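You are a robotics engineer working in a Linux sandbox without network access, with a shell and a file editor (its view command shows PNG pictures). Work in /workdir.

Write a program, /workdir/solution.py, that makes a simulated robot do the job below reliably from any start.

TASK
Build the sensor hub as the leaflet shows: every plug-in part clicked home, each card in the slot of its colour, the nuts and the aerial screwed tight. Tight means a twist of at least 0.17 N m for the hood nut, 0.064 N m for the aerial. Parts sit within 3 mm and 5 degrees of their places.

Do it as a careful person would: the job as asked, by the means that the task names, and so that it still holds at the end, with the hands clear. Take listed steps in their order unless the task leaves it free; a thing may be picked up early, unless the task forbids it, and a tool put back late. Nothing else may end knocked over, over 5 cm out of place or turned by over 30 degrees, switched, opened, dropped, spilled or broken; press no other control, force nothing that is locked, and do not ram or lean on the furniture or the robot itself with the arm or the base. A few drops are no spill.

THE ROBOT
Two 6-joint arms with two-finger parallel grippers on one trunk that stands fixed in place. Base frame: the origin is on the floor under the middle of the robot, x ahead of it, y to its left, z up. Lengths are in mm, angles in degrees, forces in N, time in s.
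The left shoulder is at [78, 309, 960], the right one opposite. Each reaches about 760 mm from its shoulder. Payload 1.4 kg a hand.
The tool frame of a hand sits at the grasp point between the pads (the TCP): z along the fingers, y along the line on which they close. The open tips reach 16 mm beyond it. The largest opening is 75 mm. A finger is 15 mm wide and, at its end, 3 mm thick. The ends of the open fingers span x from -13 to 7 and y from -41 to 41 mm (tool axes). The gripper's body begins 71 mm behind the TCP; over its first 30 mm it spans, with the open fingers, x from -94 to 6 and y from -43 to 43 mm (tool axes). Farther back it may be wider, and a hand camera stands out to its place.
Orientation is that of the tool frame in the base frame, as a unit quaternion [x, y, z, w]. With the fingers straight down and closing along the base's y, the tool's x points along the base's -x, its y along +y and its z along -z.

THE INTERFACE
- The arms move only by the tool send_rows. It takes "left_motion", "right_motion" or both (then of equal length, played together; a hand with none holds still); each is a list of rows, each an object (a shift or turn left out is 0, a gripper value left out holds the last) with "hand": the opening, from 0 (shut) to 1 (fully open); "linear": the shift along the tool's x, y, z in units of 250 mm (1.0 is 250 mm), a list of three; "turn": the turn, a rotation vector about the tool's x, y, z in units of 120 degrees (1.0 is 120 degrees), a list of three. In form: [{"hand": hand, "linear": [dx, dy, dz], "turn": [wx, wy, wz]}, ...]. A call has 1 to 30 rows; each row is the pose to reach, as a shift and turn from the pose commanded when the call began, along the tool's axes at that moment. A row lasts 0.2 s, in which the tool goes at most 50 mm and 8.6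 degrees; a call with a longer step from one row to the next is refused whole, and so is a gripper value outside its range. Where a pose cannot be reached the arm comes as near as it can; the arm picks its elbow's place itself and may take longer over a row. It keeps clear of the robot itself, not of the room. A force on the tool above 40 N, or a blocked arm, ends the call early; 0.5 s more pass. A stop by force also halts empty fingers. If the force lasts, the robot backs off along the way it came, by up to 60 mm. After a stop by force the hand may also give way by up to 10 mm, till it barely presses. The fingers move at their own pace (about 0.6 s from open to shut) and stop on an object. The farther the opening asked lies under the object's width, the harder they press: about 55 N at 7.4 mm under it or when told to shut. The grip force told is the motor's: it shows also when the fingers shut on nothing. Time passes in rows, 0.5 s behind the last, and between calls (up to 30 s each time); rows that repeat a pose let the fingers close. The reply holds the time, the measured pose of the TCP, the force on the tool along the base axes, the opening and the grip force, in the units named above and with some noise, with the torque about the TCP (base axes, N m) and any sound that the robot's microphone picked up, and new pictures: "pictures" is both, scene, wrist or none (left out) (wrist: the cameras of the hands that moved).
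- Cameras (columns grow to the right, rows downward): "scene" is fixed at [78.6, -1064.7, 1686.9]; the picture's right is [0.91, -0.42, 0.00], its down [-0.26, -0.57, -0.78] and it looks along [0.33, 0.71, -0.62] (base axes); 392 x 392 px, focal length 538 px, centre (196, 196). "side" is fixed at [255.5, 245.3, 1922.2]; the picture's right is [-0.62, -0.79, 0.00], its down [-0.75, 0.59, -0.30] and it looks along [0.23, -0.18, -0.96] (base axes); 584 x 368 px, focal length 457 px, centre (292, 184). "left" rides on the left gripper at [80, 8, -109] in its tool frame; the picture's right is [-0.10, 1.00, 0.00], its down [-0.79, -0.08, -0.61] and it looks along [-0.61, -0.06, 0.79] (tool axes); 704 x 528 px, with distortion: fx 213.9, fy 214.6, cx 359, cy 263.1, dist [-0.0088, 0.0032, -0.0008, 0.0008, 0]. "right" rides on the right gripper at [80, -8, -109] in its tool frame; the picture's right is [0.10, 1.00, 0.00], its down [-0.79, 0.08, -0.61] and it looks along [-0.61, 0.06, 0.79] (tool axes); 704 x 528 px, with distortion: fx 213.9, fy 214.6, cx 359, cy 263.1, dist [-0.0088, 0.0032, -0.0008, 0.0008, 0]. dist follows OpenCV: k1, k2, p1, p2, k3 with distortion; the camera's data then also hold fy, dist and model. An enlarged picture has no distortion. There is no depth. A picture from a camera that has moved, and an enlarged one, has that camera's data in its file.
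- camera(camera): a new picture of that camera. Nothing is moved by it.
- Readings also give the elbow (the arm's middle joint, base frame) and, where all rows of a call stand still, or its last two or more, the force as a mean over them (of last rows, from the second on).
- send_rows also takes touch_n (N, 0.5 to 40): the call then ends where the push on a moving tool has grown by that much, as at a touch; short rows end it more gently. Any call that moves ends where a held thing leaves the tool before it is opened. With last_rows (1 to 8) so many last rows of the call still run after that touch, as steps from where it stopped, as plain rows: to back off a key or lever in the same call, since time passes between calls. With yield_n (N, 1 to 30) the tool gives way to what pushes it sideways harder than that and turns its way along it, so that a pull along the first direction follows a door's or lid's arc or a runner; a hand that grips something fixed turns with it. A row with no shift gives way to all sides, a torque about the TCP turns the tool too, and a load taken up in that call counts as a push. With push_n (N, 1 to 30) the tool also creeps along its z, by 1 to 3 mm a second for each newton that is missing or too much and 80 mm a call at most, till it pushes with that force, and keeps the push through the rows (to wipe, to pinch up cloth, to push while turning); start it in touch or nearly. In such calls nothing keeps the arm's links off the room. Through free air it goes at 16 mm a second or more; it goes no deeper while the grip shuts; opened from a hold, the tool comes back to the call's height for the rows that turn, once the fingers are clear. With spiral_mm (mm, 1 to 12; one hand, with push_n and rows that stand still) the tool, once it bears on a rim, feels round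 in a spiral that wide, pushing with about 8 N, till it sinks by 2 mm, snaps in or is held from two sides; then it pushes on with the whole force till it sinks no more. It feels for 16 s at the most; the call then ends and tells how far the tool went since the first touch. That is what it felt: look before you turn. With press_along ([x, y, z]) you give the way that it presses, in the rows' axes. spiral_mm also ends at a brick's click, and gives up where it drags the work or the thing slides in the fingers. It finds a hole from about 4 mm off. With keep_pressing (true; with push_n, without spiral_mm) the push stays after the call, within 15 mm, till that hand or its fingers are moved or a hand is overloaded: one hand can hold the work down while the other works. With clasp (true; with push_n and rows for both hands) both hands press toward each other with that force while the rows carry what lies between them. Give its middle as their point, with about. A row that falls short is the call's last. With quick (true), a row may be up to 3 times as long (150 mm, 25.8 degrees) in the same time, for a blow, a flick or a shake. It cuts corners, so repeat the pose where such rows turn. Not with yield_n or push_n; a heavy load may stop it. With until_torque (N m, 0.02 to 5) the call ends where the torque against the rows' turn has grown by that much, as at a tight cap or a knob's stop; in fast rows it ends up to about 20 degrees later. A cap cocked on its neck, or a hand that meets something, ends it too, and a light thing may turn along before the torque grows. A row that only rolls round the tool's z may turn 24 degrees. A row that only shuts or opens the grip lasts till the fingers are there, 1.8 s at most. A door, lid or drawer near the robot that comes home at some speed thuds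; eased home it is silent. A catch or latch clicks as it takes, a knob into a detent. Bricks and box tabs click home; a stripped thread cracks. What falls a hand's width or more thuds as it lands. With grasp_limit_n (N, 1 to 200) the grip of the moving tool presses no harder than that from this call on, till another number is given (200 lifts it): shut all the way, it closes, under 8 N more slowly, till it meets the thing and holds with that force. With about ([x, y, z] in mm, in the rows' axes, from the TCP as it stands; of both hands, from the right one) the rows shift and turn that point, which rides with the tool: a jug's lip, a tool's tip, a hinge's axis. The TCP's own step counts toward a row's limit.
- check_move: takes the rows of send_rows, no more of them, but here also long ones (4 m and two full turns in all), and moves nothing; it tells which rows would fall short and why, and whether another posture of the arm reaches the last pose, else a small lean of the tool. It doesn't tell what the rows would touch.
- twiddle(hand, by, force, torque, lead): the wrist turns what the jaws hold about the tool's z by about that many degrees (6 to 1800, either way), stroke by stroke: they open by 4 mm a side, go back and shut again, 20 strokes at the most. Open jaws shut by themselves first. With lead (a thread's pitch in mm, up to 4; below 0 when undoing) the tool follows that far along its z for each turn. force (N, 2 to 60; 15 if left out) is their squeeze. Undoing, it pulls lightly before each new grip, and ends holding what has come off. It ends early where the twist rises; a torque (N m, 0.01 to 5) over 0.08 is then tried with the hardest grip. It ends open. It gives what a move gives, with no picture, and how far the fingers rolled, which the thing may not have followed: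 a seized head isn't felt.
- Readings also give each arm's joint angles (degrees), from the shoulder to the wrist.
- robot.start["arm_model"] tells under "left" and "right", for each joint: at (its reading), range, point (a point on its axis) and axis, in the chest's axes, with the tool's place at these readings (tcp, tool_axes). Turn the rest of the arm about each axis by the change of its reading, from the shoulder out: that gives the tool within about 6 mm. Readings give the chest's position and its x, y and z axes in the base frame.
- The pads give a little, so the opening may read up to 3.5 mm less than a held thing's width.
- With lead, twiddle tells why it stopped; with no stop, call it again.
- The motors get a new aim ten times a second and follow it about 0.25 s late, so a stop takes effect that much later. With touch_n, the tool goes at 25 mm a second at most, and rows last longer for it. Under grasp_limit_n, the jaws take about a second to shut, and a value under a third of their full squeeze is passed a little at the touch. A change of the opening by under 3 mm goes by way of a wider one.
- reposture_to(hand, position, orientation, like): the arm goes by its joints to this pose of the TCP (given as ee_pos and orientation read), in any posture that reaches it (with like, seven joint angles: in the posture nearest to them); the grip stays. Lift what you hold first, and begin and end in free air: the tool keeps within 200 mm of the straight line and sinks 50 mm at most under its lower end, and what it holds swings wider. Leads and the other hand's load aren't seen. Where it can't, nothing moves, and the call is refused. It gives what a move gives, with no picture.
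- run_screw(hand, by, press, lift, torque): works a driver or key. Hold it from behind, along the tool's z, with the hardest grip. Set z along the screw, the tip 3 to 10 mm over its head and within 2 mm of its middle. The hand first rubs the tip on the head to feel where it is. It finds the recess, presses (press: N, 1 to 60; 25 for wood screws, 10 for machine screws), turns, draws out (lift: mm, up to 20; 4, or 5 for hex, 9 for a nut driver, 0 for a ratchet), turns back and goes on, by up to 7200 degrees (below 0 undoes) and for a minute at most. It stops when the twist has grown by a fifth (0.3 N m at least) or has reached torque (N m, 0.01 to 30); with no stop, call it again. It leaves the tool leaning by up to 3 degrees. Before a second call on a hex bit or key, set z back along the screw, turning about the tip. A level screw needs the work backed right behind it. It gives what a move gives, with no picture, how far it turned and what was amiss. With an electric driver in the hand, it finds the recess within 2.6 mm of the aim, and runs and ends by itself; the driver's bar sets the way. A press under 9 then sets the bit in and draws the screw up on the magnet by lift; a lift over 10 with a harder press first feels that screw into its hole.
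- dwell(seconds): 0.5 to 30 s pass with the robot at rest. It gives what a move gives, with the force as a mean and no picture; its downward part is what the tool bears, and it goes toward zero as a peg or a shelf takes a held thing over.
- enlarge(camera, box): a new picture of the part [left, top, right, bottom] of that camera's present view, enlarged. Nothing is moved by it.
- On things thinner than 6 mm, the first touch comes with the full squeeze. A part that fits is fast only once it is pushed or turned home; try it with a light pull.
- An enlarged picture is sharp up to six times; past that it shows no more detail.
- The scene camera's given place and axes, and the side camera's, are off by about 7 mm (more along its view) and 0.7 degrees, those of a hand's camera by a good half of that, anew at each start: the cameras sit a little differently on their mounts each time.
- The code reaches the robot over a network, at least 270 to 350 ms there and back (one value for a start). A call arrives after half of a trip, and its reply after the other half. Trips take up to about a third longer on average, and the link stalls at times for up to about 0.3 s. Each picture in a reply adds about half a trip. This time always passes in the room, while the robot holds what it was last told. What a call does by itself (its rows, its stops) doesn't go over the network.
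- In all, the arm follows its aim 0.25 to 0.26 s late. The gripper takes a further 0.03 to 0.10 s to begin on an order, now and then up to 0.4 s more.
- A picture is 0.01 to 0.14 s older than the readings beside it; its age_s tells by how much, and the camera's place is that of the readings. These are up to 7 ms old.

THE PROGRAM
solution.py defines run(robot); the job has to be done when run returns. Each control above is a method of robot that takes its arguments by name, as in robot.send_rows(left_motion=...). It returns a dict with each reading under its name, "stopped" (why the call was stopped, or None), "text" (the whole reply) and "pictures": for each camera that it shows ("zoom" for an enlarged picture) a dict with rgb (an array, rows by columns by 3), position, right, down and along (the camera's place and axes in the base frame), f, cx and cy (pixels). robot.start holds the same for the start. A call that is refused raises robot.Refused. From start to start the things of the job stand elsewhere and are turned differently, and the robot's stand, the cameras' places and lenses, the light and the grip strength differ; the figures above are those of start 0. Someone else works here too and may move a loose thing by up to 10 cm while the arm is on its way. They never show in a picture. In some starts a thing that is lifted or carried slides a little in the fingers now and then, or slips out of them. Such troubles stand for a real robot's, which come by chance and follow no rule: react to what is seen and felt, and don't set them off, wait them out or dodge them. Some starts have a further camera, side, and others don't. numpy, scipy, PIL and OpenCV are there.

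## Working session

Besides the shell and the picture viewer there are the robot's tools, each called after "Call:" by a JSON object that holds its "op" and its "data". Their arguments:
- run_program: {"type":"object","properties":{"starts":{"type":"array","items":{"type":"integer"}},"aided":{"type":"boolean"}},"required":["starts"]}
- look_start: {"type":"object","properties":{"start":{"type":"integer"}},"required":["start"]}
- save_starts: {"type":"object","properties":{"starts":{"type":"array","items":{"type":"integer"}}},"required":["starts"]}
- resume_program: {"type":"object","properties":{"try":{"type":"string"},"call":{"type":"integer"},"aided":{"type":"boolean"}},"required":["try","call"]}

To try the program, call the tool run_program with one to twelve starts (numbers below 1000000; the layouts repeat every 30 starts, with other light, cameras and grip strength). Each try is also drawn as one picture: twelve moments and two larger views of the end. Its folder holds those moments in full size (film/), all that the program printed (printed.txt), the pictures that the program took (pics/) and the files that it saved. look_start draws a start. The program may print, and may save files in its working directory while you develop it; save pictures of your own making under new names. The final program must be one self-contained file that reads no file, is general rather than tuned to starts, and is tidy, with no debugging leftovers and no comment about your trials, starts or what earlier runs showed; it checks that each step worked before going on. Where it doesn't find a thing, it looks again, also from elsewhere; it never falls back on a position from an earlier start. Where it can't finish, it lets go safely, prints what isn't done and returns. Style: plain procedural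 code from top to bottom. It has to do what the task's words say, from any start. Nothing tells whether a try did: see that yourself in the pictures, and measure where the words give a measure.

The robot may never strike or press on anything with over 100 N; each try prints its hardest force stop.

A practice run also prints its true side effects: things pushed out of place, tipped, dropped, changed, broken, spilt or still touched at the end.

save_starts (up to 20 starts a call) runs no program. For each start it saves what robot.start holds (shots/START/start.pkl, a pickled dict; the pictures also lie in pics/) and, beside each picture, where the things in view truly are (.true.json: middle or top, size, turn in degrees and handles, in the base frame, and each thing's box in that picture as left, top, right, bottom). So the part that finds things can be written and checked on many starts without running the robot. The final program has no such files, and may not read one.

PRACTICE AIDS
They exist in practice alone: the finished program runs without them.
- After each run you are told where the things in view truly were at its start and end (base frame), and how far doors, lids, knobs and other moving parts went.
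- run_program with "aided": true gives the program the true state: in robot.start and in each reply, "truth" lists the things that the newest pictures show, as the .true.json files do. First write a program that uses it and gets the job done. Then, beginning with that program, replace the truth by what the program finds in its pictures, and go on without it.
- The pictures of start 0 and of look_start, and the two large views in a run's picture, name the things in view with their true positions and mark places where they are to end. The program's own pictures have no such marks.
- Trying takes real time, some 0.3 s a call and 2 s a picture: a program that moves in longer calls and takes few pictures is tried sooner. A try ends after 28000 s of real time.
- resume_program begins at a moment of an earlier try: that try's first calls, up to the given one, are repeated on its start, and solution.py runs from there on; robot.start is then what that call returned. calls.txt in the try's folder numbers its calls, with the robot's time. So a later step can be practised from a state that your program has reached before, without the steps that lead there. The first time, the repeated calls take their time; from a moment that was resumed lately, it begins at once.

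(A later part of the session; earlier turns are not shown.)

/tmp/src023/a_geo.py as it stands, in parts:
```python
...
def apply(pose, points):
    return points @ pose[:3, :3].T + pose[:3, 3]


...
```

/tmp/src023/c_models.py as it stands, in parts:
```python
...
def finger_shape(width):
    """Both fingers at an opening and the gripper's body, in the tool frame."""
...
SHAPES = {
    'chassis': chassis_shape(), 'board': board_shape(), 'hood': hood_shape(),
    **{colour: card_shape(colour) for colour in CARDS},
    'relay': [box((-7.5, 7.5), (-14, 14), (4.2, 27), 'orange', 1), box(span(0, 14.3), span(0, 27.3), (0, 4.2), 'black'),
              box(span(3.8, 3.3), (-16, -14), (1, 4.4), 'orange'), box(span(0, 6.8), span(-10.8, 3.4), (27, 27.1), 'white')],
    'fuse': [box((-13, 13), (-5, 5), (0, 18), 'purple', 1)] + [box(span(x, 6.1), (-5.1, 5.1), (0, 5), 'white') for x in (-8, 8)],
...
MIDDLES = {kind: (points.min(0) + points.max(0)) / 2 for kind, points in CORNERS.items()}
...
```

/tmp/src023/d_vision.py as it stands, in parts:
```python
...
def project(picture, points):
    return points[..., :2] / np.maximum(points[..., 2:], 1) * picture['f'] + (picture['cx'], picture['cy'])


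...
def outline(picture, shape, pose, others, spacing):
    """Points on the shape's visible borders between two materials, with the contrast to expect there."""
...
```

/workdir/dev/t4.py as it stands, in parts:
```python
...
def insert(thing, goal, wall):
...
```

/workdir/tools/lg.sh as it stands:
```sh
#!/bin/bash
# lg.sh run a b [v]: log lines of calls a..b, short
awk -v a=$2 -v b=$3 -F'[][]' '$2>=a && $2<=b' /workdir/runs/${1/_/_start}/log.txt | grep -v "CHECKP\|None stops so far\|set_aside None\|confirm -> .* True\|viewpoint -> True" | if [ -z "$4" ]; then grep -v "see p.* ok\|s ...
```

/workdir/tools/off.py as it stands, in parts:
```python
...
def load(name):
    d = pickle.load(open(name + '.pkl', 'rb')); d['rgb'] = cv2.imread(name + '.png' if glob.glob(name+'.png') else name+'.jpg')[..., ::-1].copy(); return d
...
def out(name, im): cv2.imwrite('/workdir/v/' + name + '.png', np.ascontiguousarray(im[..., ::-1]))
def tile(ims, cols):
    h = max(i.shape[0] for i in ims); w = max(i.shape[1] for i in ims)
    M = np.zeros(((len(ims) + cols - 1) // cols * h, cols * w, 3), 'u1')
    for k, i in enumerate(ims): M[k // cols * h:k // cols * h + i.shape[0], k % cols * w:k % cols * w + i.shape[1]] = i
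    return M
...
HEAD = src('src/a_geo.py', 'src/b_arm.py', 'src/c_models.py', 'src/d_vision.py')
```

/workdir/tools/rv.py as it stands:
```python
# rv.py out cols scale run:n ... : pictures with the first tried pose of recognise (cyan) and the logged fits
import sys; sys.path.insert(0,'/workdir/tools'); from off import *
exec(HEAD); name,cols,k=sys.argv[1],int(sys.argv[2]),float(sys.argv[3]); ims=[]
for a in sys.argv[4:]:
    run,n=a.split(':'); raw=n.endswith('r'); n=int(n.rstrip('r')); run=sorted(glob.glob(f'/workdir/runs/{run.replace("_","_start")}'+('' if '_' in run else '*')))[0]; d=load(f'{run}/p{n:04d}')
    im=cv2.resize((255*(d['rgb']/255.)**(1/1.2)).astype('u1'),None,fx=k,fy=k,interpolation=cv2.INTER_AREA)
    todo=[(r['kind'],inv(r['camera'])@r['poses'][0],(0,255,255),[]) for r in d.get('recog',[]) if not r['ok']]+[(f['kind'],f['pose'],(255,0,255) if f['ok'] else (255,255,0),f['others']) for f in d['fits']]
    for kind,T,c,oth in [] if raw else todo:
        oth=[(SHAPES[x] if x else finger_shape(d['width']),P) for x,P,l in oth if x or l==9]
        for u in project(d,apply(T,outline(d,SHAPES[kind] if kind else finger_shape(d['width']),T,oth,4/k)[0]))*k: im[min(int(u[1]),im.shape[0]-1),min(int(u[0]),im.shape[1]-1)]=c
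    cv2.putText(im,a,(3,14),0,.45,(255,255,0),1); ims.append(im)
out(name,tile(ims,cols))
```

```bash
cd /workdir; export OMP_NUM_THREADS=1; W=190 tools/lg.sh 024_60 404 416 v | cut -c1-170 | grep see; python3 tools/rv.py a 3 0.7 024_60:407 024_60:408 024_60:410 024_60:411 024_60:415 024_60:416 024_60:424 024_60:425 024_60:463
```

```text
[407] see p407 r board ok sh 0.68 chi 1 srch 21 d [-0.8 0 -0.2 -0.3 -0.1 -0 ] sd [0.6 0.3 1.1 0.2 0.2 0.2] 0.6s
[407] see p407 r chassis NO sh 0.88 chi 58 srch 14 d [1.3 0.1 -1 -0.3 0.2 0 ] sd [0.6 0.2 1 0.2 0.2 0.1] 0.2s
[407] see p407 r fuse ok sh 0.91 chi 4 srch 26 d [-2.2 -0 0.6 0.6 1.2 -3.9] sd [3.7 0.9 6 3.2 3.6 3.3] 0.1s
[408] see p408 l board ok sh 0.80 chi 3 srch 33 d [-0.1 -0.2 -1.1 -0.3 -0.2 -0.3] sd [2.3 0.6 1.7 0.2 0.2 0.2] 0.5s
[408] see p408 l chassis ok sh 0.77 chi 4 srch 20 d [0.5 -0.1 -0.3 -0.2 -0.1 -0.2] sd [2.4 0.6 1.6 0.2 0.3 0.2] 0.2s
[408] see p408 l fuse ok sh 0.60 chi 7 srch 24 d [-1.1 -0.1 -0.5 0.2 2.4 5 ] sd [53.5 9.3 36.3 5.5 19.4 6.7] 0.2s
[410] see p410 r board ok sh 0.68 chi 10 srch 16 d [1.3 1.3 -0.1 -0.3 0.1 -0.2] sd [0.6 0.3 0.9 0.2 0.2 0.2] 0.6s
[410] see p410 r chassis NO sh 0.84 chi 68 srch 13 d [1.7 0.4 -0.5 -0.3 0.2 -0.1] sd [0.5 0.3 0.9 0.2 0.2 0.2] 0.2s
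[410] see p410 r fuse ok sh 0.76 chi 6 srch 17 d [-3.1 0 3.5 -0.2 2.3 -0.4] sd [3.8 0.9 5.8 3.2 3.5 3.4] 0.1s
[411] see p411 l board ok sh 0.73 chi 1 srch 19 d [0.2 0.2 -0.3 -0.1 -0.1 -0 ] sd [2.2 0.6 1.6 0.2 0.2 0.2] 0.5s
[411] see p411 l chassis ok sh 0.87 chi 3 srch 18 d [0.8 -0.1 -0.3 -0 0 -0 ] sd [2.4 0.6 1.6 0.2 0.3 0.2] 0.2s
[411] see p411 l fuse NO sh 0.53 chi 30 srch 16 d [1.2 1.1 -2.1 -0.5 -4.5 -1.5] sd [19 4.8 10.3 3.4 3.6 3.4] 0.1s
[411] see p411 l fuse ok sh 0.55 chi 2 srch 66 d [-1.6 0.3 -4.7 0 -7.6 -1.3] sd [20.2 5 9.5 3.4 3.5 3.4] 0.1s
[415] see p415 r board ok sh 0.58 chi 21 srch 18 d [3.6 2.5 0 -0.3 -0.1 -0.1] sd [0.4 0.3 0.9 0.2 0.2 0.2] 0.6s
[415] see p415 r chassis ok sh 0.78 chi 15 srch 14 d [0.5 -0.5 -0.5 -0.2 0.1 -0.2] sd [0.4 0.3 0.8 0.2 0.2 0.2] 0.2s
[415] see p415 r fuse NO sh 0.00 chi -1 srch 42 d [-0 -0 0 -0 0 0] sd [100 100 100 100 100 100] 0.0s
[415] see p415 r fuse NO sh 0.00 chi -1 srch 86 d [-0 -0 0 -0 0 0] sd [100 100 100 100 100 100] 0.0s
[416] see p416 l board ok sh 0.69 chi 22 srch 18 d [1.1 0.9 -0.6 0 -0.4 0.1] sd [2 0.6 1.6 0.2 0.2 0.2] 0.7s
[416] see p416 l chassis ok sh 0.95 chi 3 srch 17 d [0.3 -0.2 -0.4 -0.1 0 0.1] sd [20.4 1.9 7 4.1 0.4 0.3] 0.3s
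[416] see p416 l fuse NO sh 0.00 chi -1 srch 74 d [-0 -0 0 -0 -0 -0] sd [100 100 100 100 100 100] 0.1s
[416] see p416 l fuse NO sh 0.00 chi -1 srch 98 d [-0 -0 0 -0 -0 -0] sd [100 100 100 100 100 100] 0.1s
```

View /workdir/v/a.png

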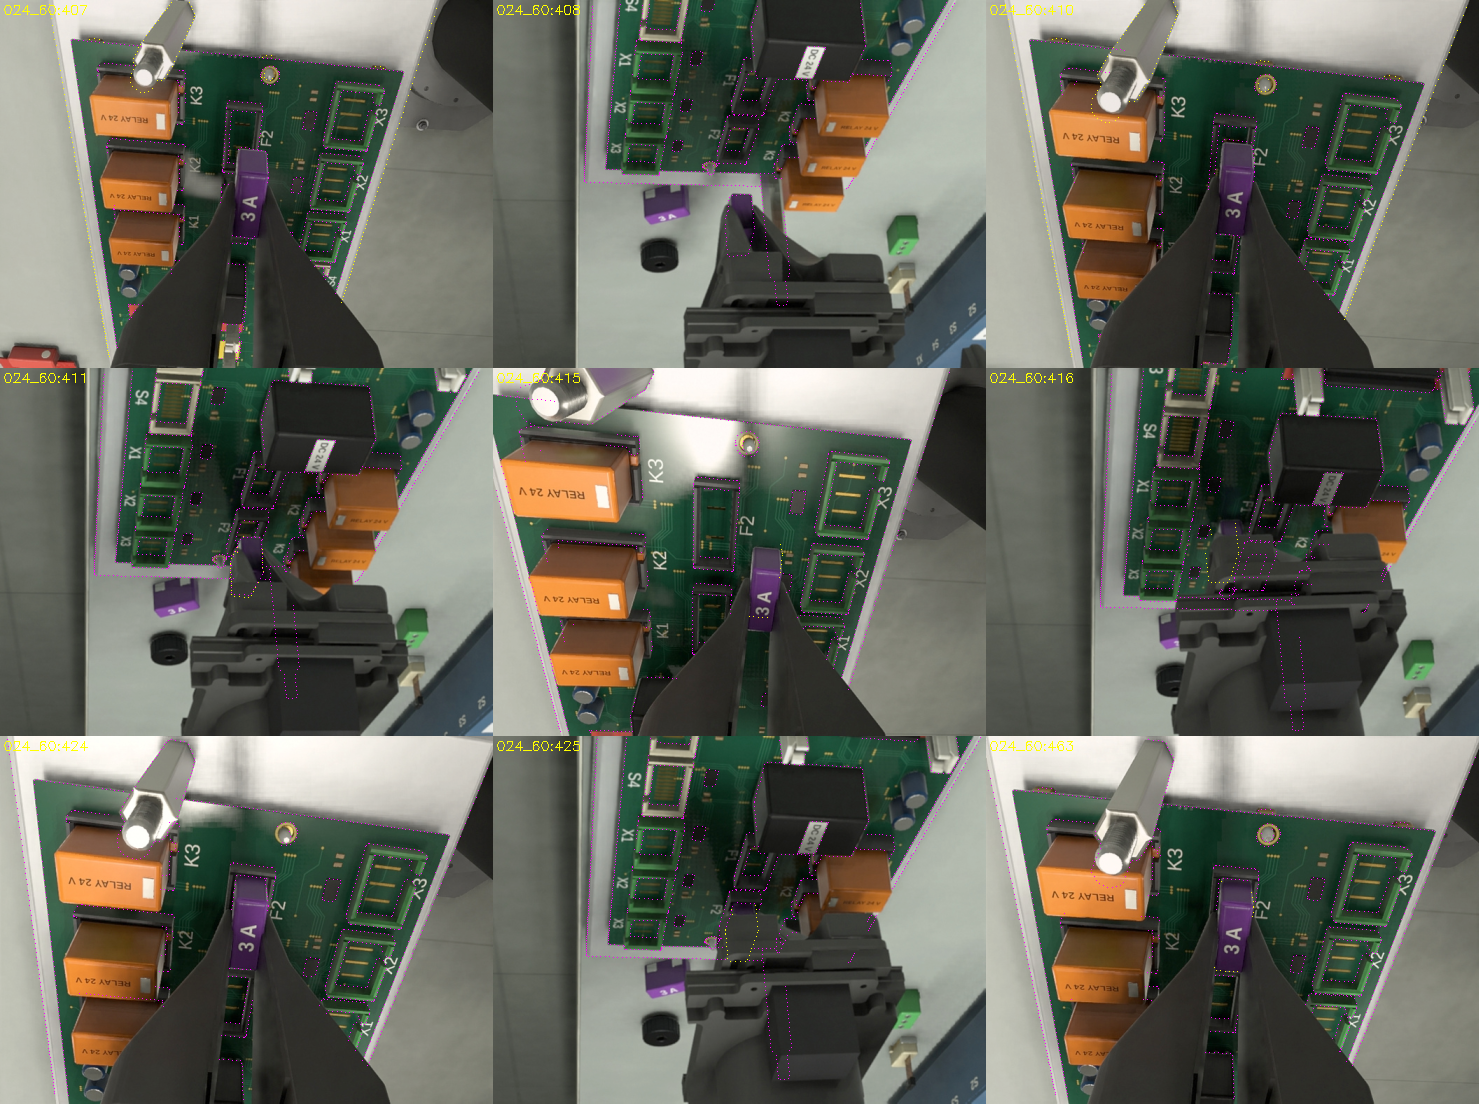

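```bash
cd /workdir; export OMP_NUM_THREADS=1; cat src/d_vision.py; python3 tools/ev.py 024_62 024_75 | cut -c1-700
```

```text
# ---------------------------------------------------------------- fitting a shape to a picture

def features(rgb):
    """Brightness and two colour ratios, all logarithmic, so that shade and colour cast only shift them."""
    r, g, b = np.moveaxis(np.log(np.asarray(rgb, np.float32) + 10), -1, 0)
    return np.stack([0.15 * (r + g + b), r - g, b - g], -1)


TINTS = features(list(COLOURS.values()))


def project(picture, points):
    return points[..., :2] / np.maximum(points[..., 2:], 1) * picture['f'] + (picture['cx'], picture['cy'])


def rays(picture, pixels):
    flat = (pixels - vec(picture['cx'], picture['cy'])) / picture['f']
    return np.concatenate([flat, np.ones(flat.shape[:-1] + (1,))], -1)


def sample(image, pixels):
    where = (pixels - 0.5).astype(np.float32)
    return cv2.remap(image, where[..., 0], where[..., 1], cv2.INTER_LINEAR, borderMode=cv2.BORDER_REPLICATE)


def in_frame(picture, pixels, border=3):
    height, width = picture['rgb'].shape[:2]
    return ((pixels > border) & (pixels < (width - border, height - border))).all(-1)


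def cast(picture, scene, pixels):
    """Depth and material at the pixels, for a list of shapes with their poses in the camera's frame."""
    ray = rays(picture, pixels)
    depth, material = np.full(len(ray), np.inf), np.zeros(len(ray), int)
    for shape, pose in scene:
        eye = inv(pose)[:3, 3]
        local = ray @ pose[:3, :3]
        for body in shape:
            corners = project(picture, apply(pose, body['points']))
            near = np.flatnonzero(((pixels >= corners.min(0)) & (pixels <= corners.max(0))).all(1))
            if len(near):
                rate = local[near] @ body['planes'][:, :3].T + 1e-12
                t = -(body['planes'][:, :3] @ eye + body['planes'][:, 3]) / rate
                enter = np.where(rate < 0, t, 0).max(1)
                hit = (enter < np.where(rate > 0, t, np.inf).min(1)) & (enter < depth[near])
                depth[near[hit]], material[near[hit]] = enter[hit], body['material']
    return depth, material


def outline(picture, shape, pose, others, spacing):
    """Points on the shape's visible borders between two materials, with the contrast to expect there."""
    eye = inv(pose)[:3, 3]
    found = []
    for index, body in enumerate(shape):
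        a, b, one, other = body['edges'].T
        points, normals = body['points'], body['planes'][:, :3]
        facing = normals @ eye + body['planes'][:, 3] > 0
        corners = project(picture, apply(pose, points))
        counts = np.clip(np.linalg.norm(corners[a] - corners[b], axis=1) / spacing, 1, 150).astype(int)
        counts *= facing[one] != facing[other]
        edge = np.repeat(np.arange(len(a)), counts)
        along = (np.arange(len(edge)) - np.repeat(counts.cumsum() - counts, counts) + 0.5) / counts[edge]
        run = points[b[edge]] - points[a[edge]]
        point = points[a[edge]] + along[:, None] * run
        outward = normals[one[edge]] + normals[other[edge]]
        across = unit(np.cross(point - eye, run))
        across *= np.sign((across * outward).sum(1, keepdims=True))
        found.append((point, point + body['radius'] * (across - outward), across,
                      np.stack([0 * edge + index, a[edge], b[edge], along], 1)))
    sharp, point, across, ident = map(np.concatenate, zip(*found))
    seen = apply(pose, sharp)
    pixel = project(picture, seen)
    normal = unit(project(picture, apply(pose, sharp + 0.1 * across)) - pixel)
    keep = in_frame(picture, pixel) & (seen[:, 2] > 20)
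    point, seen, pixel, normal, ident, sharp = point[keep], seen[keep], pixel[keep], normal[keep], ident[keep], sharp[keep]
    depth, material = cast(picture, [(shape, pose), *others], np.concatenate([pixel - normal, pixel + normal]))
    depth, material = depth.reshape(2, -1), material.reshape(2, -1)
    own = np.array([body['material'] for body in shape])[ident[:, 0].astype(int)]
    keep = (depth.min(0) > seen[:, 2] - 1.5 - 4 * seen[:, 2] / picture['f']) & (material[0] == own)
    keep &= (material[0] != material[1]) & (material[1] != MATERIALS.index('finger'))
    outline.ident = (ident[keep], (point - sharp)[keep])
    return point[keep], normal[keep], (TINTS[material[1]] - TINTS[material[0]])[keep]


def smoothed(picture, blur):
    if ('smooth', blur) not in picture:
        picture['smooth', blur] = cv2.GaussianBlur(features(picture['rgb']), (0, 0), blur)
    return picture['smooth', blur]


def responses(picture, pixel, normal, contrast, reach, blur):
    """How well the picture shows the expected contrast at steps along each point's normal."""
    step = max(0.5, blur / 2)
    offsets = np.arange(-np.ceil(reach / step), np.ceil(reach / step) + 1) * step
    line = pixel[:, None] + offsets[:, None] * normal[:, None]
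    gap, image = (0.7 + blur) * normal[:, None], smoothed(picture, blur)
    sideways = gap[..., ::-1] * (1.5, -1.5)
    change = sum(sample(image, line + gap + k * sideways) - sample(image, line - gap + k * sideways)
                 for k in (-1, 0, 1)) / 3
    size = np.linalg.norm(contrast, axis=1)[:, None]
    along = (change * contrast[:, None]).sum(2) / size
    agreement = np.clip(along / (np.linalg.norm(change, axis=2) + 1e-6), 0, 1)
    return offsets, along * agreement ** 2 / size


def best_shift(picture, pixel, normal, contrast, reach):
    """The shift of the whole outline in the picture at which most of it meets an edge."""
    stride = max(1.5, reach / 25)
    offsets, response = responses(picture, pixel, normal, contrast, reach, 1.5)
    response = maximum_filter1d(np.clip(response, 0, 0.35), 2 * round(stride) + 1)
    shifts = np.stack(np.meshgrid(*[np.arange(-reach, reach + 1, stride)] * 2), -1).reshape(-1, 2)
    shifts = shifts[np.linalg.norm(shifts, axis=1) <= reach]
    column = np.rint((normal @ shifts.T - offsets[0]) / (offsets[1] - offsets[0])).astype(int)
    votes = np.take_along_axis(response, np.clip(column, 0, len(offsets) - 1), 1).mean(0)
    return shifts[np.argmax(votes * (1 - 0.15 * (shifts ** 2).sum(1) / reach ** 2))]


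def fit(picture, shape, guess, spread, others=(), search=12, start=None):
    """Fits a shape's pose (camera frame) to a picture, from a guess with that covariance and up to search px off.

    Gives the pose, the share of the outline that was found, the measured twist from the guess and its covariance."""
    pose, share, information, prior = guess if start is None else start, 0.0, np.zeros((6, 6)), np.linalg.inv(spread)
    for width in [width for width, beyond in ((0, 12), (24, 60), (12, 9)) if search > beyond] + [6, 3, 2]:
        point, normal, contrast = outline(picture, shape, pose, others, 4 if 0 < width < 6 else 7)
        if len(point) < 12:
            share = 0.0
            break
        pixel = project(picture, apply(pose, point))
        if width == 0:
            offsets = (normal @ best_shift(picture, pixel, normal, contrast, search))[:, None]
            strength, width = np.ones_like(offsets), 6
        else:
            steps, response = responses(picture, pixel, normal, contrast, width + 1.5, np.clip(width / 8, 0.7, 1.5))
            left, middle, right = response[:, :-2], response[:, 1:-1], response[:, 2:]
            peak = (middle > left) & (middle >= right) & (middle > 0.07) & (middle > 0.25 * response.max(1)[:, None])
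            offsets = steps[1:-1] + (steps[1] - steps[0]) * np.clip(
                (right - left) / (2 * (2 * middle - left - right) + 1e-9), -1, 1)
            strength = peak * np.minimum(middle, 0.4) / 0.4
        rate = np.stack([((project(picture, apply(pose @ from_twist(0.01 * e), point)) - pixel) * normal).sum(1)
                         for e in np.eye(6)], 1) * 100
        change, before = np.zeros(6), twist(inv(guess) @ pose)
        for sigma in width * vec(1, 0.7, 0.5, 0.4, 0.3, 0.3):
            weight = strength * (np.exp(-0.5 * ((offsets - (rate @ change)[:, None]) / sigma) ** 2) if offsets.shape[1] > 1 else 1)
            total = weight.sum(1)
            wanted = (weight * offsets).sum(1) / (total + 1e-9)
            trust = total / (total + 0.1) / max(1, len(point) / 40) / max(0.5, width / 4) ** 2
            information = (rate.T * trust) @ rate
            change = np.linalg.solve(information + prior, (rate.T * trust) @ wanted - prior @ before)
        pose = pose @ from_twist(change)
        share = float(((strength > 0) & (np.abs(offsets - (rate @ change)[:, None]) < 1.5)).any(1).mean())
        fit.last = (point, normal, pixel + wanted[:, None] * normal, total / (total + 0.1), outline.ident)
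    noise, moved = np.linalg.inv(information + 1e-4 * np.eye(6)), twist(inv(guess) @ pose)
    return pose, share, moved + noise @ prior @ moved, noise + (shape_error(pose, point) if share else 0)


def shape_error(pose, points):
    """The covariance that small faults of a shape add to a fit: they tell most on a small thing's distance and tilt."""
    middle, small = points.mean(0), (33 / max(25, norm(np.ptp(points, axis=0)))) ** 2
    turns = np.hstack([np.cross(middle, np.radians(np.eye(3))), np.eye(3)]) * (0.1 + 3 * small)
    seen = apply(pose, points)
    area = cv2.contourArea(cv2.convexHull((seen[:, :2] / seen[:, 2:] * seen[:, 2].mean()).astype(np.float32)))
    away = np.pad(middle - inv(pose)[:3, 3], (0, 3)) * (0.005 + 14 / max(area, 330))
    return turns.T @ turns + np.outer(away, away) + np.diag(vec(0.15, 0.15, 0.15, 0, 0, 0) ** 2)


def support(picture, shape, pose, others):
    """How much speaks for a pose: the outline that the picture shows, less a price for all of it."""
    point, normal, contrast = outline(picture, shape, pose, others, 3)
    if len(point) < 12:
        return 0.0
    response = responses(picture, project(picture, apply(pose, point)), normal, contrast, 1.5, 1.0)[1]
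    return float((np.clip(response.max(1) / 0.3, 0, 1) - 0.45).sum())
024_start62 surveyed@52 relay:rf10 > flex:rf0 > flex:rf0 > flex:lf0 > terminal:rf0 > terminal:rf0 > nut:lf0 > DRAG [416.5 -13.8]  board✓  relay✓  relay✓  relay✓  fuse✓ 
  [345] t761 FUSE fuse:rf28 E p!372 <pop@373> P 
  [382] t850 HOOD hood:rf56 lose(hood)@385!386 hood:rf56 <force@395> lose(hood)@396!397 hood:rf56 lose(hood)@409!410 hood:rf61 e!445[2.4 -0.2 2.8 e!456[-0.4 5.8 9.9 e!465[0.9 3. 9. 1. e!476[-0.8 2.5 8.5 0. e!487[-2. 2.8 11.3 e!498[-2.2 3.6 10.3 e!509[-1.3 3.1 10.3 e!517[-0.5 3.2 8.7 > hood:lf28!535 hood:rf36 lose(hood)@538!539 hood:rf36 <force@550> <force@555> <force@558> <force@561> <reposture_to stopped (right hand): the@564> E 
  [588] t1259 FLEX flex:lf0
024_start75 surveyed@50 relay:lf0 > relay:lf0 > fuse:rf0 > nut:lf0 > DRAG [412.7 3.1] 
  [128] t251 BOARD blue:lg1 > board:lf41 > board:lf0 e!185[0.7 1. 6.2 E  relay✓  relay✓  relay✓  fuse✓ 
  [338] t748 FUSE fuse:lf10 e!360[-1.6 -12.4 12.9 e!369[-1.6 -8.7 11.4 E p!387 E p!402 E p!419 E <send_rows stopped in row 11 (left hand@432> p!432 E p!447 E p!459 > fuse:rf0 P 
  [489] t1107 HOOD hood:rf36!492 hood:rf36 <force@493> <force@495> <force@498> <force@500> <force@503> <send_rows stopped in row 4 (right hand@507> <force@509>!509 hood:rf50 lose(hood)@512!513 hood:rf51 e!545[2.7 2.7 0.8 e!556[1.3 1.4 10.6 e!567[-1.9 1. 12.8 e!578[-3.3 1.9 11.9 e!589[1.6 0.7 4.5
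```

```bash
cd /workdir; export OMP_NUM_THREADS=1; W=150 tools/lg.sh 024_75 338 490 | grep -v "see p" | grep -E "pick|line_up|tuck_in|has_ent|push_home|heard|stopped" | cut -c1-150 | head -50; python3 tools/rv.py a 4 0.55 024_75:{351,352,356,379,380,384,385,388,389,399,400,403}r
```

```text
[338] t748 pick left fuse fit w26 open42 tilt10 at [285.2 360.5 740 ] y158.9 l0.0 q[-19 16 142 16 98 51]
[346] t768 pick -> True width 24.7
[346] t768 line_up left fuse goal [408 -38.4 767.2] y-91.7 l0.3
[352] t785 line_up -> ['left', 'right'] [-0.4 -1.1 12.2 -0.1 0.6 -179.8] q[42 59 56 59 95 41]
[354] t785 tuck_in [-1 -1] from [-0.5 -0.3 11.1 -0.1 2 -180 ]
[358] t801 tuck_in -> [-1.2 -0.7 -0.1 0 0.4 179.8] F[-2 2 4]
[360] t801 has_entered -> fuse False [-1.6 -12.4 12.9 -2 -13.8 178.7]
[363] t806 tuck_in [-1 -1] from [-0.8 -10.2 21.6 -2.8 -27.1 176.9]
[367] t823 tuck_in -> [-5.1 -11.6 21.4 6.7 6.4 -179.5] F[2 -2 17]
[369] t823 has_entered -> fuse False [-1.6 -8.7 11.4 7.2 -17.4 -178.4]
[372] t828 tuck_in [-1 1] from [-0.9 -0.9 4.4 7 -16.6 -177.9]
[378] t845 tuck_in -> [-0.2 0.9 0.4 0.6 -0.7 179.7] F[-3 3 4]
[380] t845 has_entered -> fuse True [-0.1 0.6 0.7 1.6 -1.8 179.8]
[387] t864 push_home -> False [1.5 -0.7 -0.8 -0.3 0 180 ]
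[390] t866 tuck_in [-1 -1] from [3.1 1.7 4.7 -1.5 15.7 -178.9]
[395] t885 tuck_in -> [0.8 -1.2 3.2 1.2 1.2 -179.6] F[2 -2 10]
[397] t885 has_entered -> fuse True [-0.4 -0.4 2.4 2.5 -6.8 -179.3]
[402] t902 push_home -> False [1.9 1.6 2.2 0.1 1.3 -179.7]
[405] t904 tuck_in [-1 -1] from [-0.3 0.1 9.5 -2.7 -0.7 -179.3]
[410] t921 tuck_in -> [1.9 0.1 -0.3 0.5 -0.2 -180 ] F[3 -2 7]
[412] t921 has_entered -> fuse True [0.2 1.2 -1.3 0.6 2.2 -179.7]
[419] t942 push_home -> False [0.5 0.3 -1.3 -0.1 0.4 -179.6]
[422] t943 tuck_in [-1 -1] from [-2.7 -2.5 15.4 -4 5.4 -178.2]
[427] t961 tuck_in -> [0.5 -1.4 3.4 -0.7 -0.9 -179.4] F[-1 1 6]
[429] t961 has_entered -> fuse True [-0.6 -0.1 5.2 2.8 8.7 -179 ]
[432] > send_rows stopped in row 11 (left hand): the arm was blocked (hand on something outside)
[432] t975 push_home -> False [1.4 -1.7 7.1 4.7 5.3 -177.6]
[436] t978 tuck_in [-1 -1] from [0.3 -1.1 4.3 5.9 -3.7 -178.3]
[442] t995 tuck_in -> [-1.7 -2.8 1.1 -0.5 -0.5 -179.7] F[-1 -1 9]
[444] t995 has_entered -> fuse True [-0.6 0.4 2.8 1.2 5.3 -179.9]
[447] t1009 push_home -> False [-0.2 -0.4 3.3 2.2 4.2 -179.2]
[450] t1010 tuck_in [-1 -1] from [-0.5 1.9 3.6 2.7 9.9 -178.9]
[454] t1025 tuck_in -> [-0.9 -1.2 3.2 5.4 6.7 -179.2] F[2 -2 11]
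[456] t1025 has_entered -> fuse True [0.1 1.1 4.7 5.9 9.9 -178.9]
[459] t1040 push_home -> False [0.5 0.3 4.9 6.9 9.2 -178.8]
[469] t1058 pick right fuse fit w10 open26 tilt0 at [282.7 -35.1 740 ] y89.2 l0.0 q[55 38 106 32 87 -34]
[477] t1076 pick -> True width 8.9
[477] t1076 line_up right fuse goal [408 -37.3 767.2] y-91.6 l0.3
[482] t1090 line_up -> ['right', 'left'] [0.1 0.1 15.3 0.2 -0.2 179.8] q[42 49 75 53 87 -46]
[484] t1090 tuck_in [-1 -1] from [2.2 0.8 15.6 -0.4 -0 179.9]
[487] > send_rows None heard: snap
[487] t1104 tuck_in -> [-0.9 -1.6 -0.2 -0.8 -0.9 -179.9] F[-0 0 3]
[487] t1104 push_home -> True [-0.9 -1.6 -0.2 -0.8 -0.9 -179.9]
[489] t1107 pick right hood fit w18 open34 tilt36 at [646.5 -216.5 740 ] y152.2 l0.1 q[12 59 54 33 109 34]Traceback (most recent call last):
  File "/workdir/tools/rv.py", line 5, in <module>
    run,n=a.split(':'); raw=n.endswith('r'); n=int(n.rstrip('r')); run=sorted(glob.glob(f'/workdir/runs/{run.replace("_","_start")}'+('' if '_' in run else '*')))[0]; d=load(f'{run}/p{n:04d}')
                                                                                                                                                                         ~~~~^^^^^^^^^^^^^^^^^^^
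  File "/workdir/tools/off.py", line 5, in load
    d = pickle.load(open(name + '.pkl', 'rb')); d['rgb'] = cv2.imread(name + '.png' if glob.glob(name+'.png') else name+'.jpg')[..., ::-1].copy(); return d
                    ~~~~^^^^^^^^^^^^^^^^^^^^^
FileNotFoundError: [Errno 2] No such file or directory: '/workdir/runs/024_start75/p0351.pkl'
```

```bash
cd /workdir; export OMP_NUM_THREADS=1; python3 tools/rv.py a 4 0.55 024_75:{353,354,359,360,379,380,388,389,411,412,428,429}
```

```text
Traceback (most recent call last):
  File "/workdir/tools/rv.py", line 5, in <module>
    run,n=a.split(':'); raw=n.endswith('r'); n=int(n.rstrip('r')); run=sorted(glob.glob(f'/workdir/runs/{run.replace("_","_start")}'+('' if '_' in run else '*')))[0]; d=load(f'{run}/p{n:04d}')
                                                                                                                                                                         ~~~~^^^^^^^^^^^^^^^^^^^
  File "/workdir/tools/off.py", line 5, in load
    d = pickle.load(open(name + '.pkl', 'rb')); d['rgb'] = cv2.imread(name + '.png' if glob.glob(name+'.png') else name+'.jpg')[..., ::-1].copy(); return d
                    ~~~~^^^^^^^^^^^^^^^^^^^^^
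FileNotFoundError: [Errno 2] No such file or directory: '/workdir/runs/024_start75/p0388.pkl'
```

View /workdir/v/a.png

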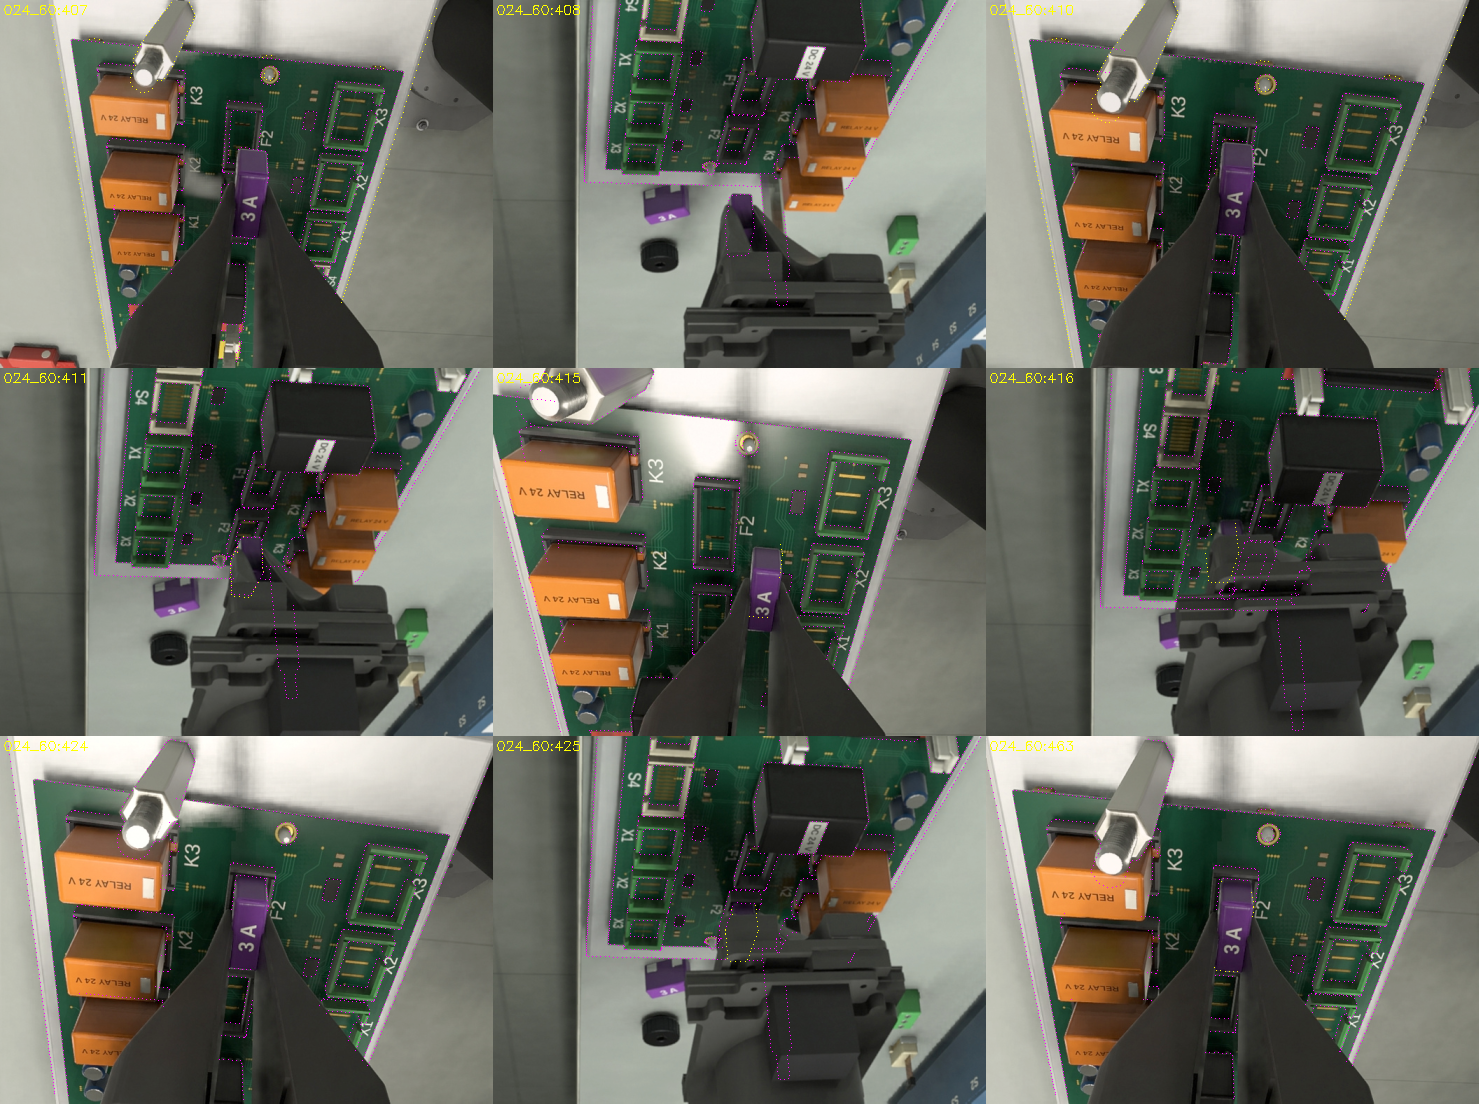

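```bash
cd /workdir; export OMP_NUM_THREADS=1; cat tools/off.py | head -30; cat > tools/hv.py <<'E'
# hv.py run kind a b [half mm] [max] [raw]: crops round the fits of a kind in the pictures a..b (last fit drawn; magenta ok, yellow not)
import sys; sys.path.insert(0,'/workdir/tools'); from off import *
exec(HEAD); run,kind=sys.argv[1:3]; a,b=int(sys.argv[3]),int(sys.argv[4]); half=float(sys.argv[5]) if len(sys.argv)>5 else 35; most=int(sys.argv[6]) if len(sys.argv)>6 else 18; raw=len(sys.argv)>7
run=sorted(glob.glob(f'/workdir/runs/{run.replace("_","_start")}'))[0]; ims=[]; S=250 if most>12 else 370 if most>6 else 490
for n in range(a,b+1):
    if not glob.glob(f'{run}/p{n:04d}.pkl'): continue
    d=load(f'{run}/p{n:04d}'); fs=[f for f in d['fits'] if f['kind']==kind]
    if not fs: continue
    f=fs[-1]; c=apply(f['guess'],MIDDLES[kind]); u=project(d,c); r=half*d['f']/c[2]; k=S/2/r
    M=np.array([[k,0,S/2-k*u[0]],[0,k,S/2-k*u[1]]]); im=cv2.warpAffine((255*(d['rgb']/255.)**(1/1.3)).astype('u1'),M,(S,S),flags=cv2.INTER_CUBIC)
    oth=[(SHAPES[x] if x else finger_shape(d['width']),P) for x,P,l in f['others'] if x or l==9]
    if not raw:
      for p in project(d,apply(f['pose'],outline(d,SHAPES[kind],f['pose'],oth,4/k)[0])):
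        p=(M@[*p,1]).astype(int)
        if (p>=0).all() and (p<S).all(): im[p[1],p[0]]=(0,255,255) if f['ok'] else (255,255,0)
    cv2.putText(im,f"{n}{d['hand'][0]} {f['share']:.2f}"+'*'*(len(fs)>1),(3,14),0,.45,(255,255,0),1); ims.append(im)
out('a',tile(ims[:most],6 if most>12 else 4 if most>6 else 3))
E
python3 tools/hv.py 024_75 fuse 346 430 32 24
```

```text
import numpy as np, cv2, pickle, sys, json, glob
from scipy.spatial.transform import Rotation as Rot
np.set_printoptions(precision=2, suppress=True, linewidth=200)
def load(name):
    d = pickle.load(open(name + '.pkl', 'rb')); d['rgb'] = cv2.imread(name + '.png' if glob.glob(name+'.png') else name+'.jpg')[..., ::-1].copy(); return d
def Kof(d): return np.array([[d['f'], 0, d['cx']], [0, d.get('fy', d['f']), d['cy']], [0, 0, 1.]])
def pnp(d, P, U):
    ok, r, t = cv2.solvePnP(np.array(P, float), np.array(U, float), Kof(d), None, flags=cv2.SOLVEPNP_SQPNP)
    r, t = cv2.solvePnPRefineLM(np.array(P, float), np.array(U, float), Kof(d), None, r, t)
    R = cv2.Rodrigues(r)[0]; t = t.ravel()
    q = (np.array(P) @ R.T + t) @ Kof(d).T
    print('pnp res', np.abs(q[:, :2] / q[:, 2:] - U).max())
    return R, t
def rect(d, R, t, xr, yr, s, z=0, grid=10, gain=1.0):
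    X, Y = np.meshgrid(np.arange(xr[0], xr[1], 1 / s), np.arange(yr[1], yr[0], -1 / s))
    q = (np.stack([X, Y, 0 * X + z], -1) @ R.T + t) @ Kof(d).T
    im = cv2.remap(d['rgb'], (q[..., 0] / q[..., 2]).astype('f4'), (q[..., 1] / q[..., 2]).astype('f4'), cv2.INTER_CUBIC)
    im = (255 * (im / 255.) ** (1 / gain)).astype('u1')
    if grid:
        for x in range(int(np.ceil(xr[0] / grid)) * grid, int(xr[1]), grid):
            cv2.putText(im, str(x), (int((x - xr[0]) * s) - 8, 10), 0, 0.35, (255, 0, 255), 1)
            for y in range(int(np.ceil(yr[0] / grid)) * grid, int(yr[1]), grid):
                cv2.drawMarker(im, (int(round((x - xr[0]) * s)), int(round((yr[1] - y) * s))), (255, 0, 255), cv2.MARKER_CROSS, 5)
        for y in range(int(np.ceil(yr[0] / grid)) * grid, int(yr[1]), grid):
            cv2.putText(im, str(y), (0, int((yr[1] - y) * s) + 4), 0, 0.35, (255, 0, 255), 1)
    return im
def out(name, im): cv2.imwrite('/workdir/v/' + name + '.png', np.ascontiguousarray(im[..., ::-1]))
def tile(ims, cols):
    h = max(i.shape[0] for i in ims); w = max(i.shape[1] for i in ims)
    M = np.zeros(((len(ims) + cols - 1) // cols * h, cols * w, 3), 'u1')
```

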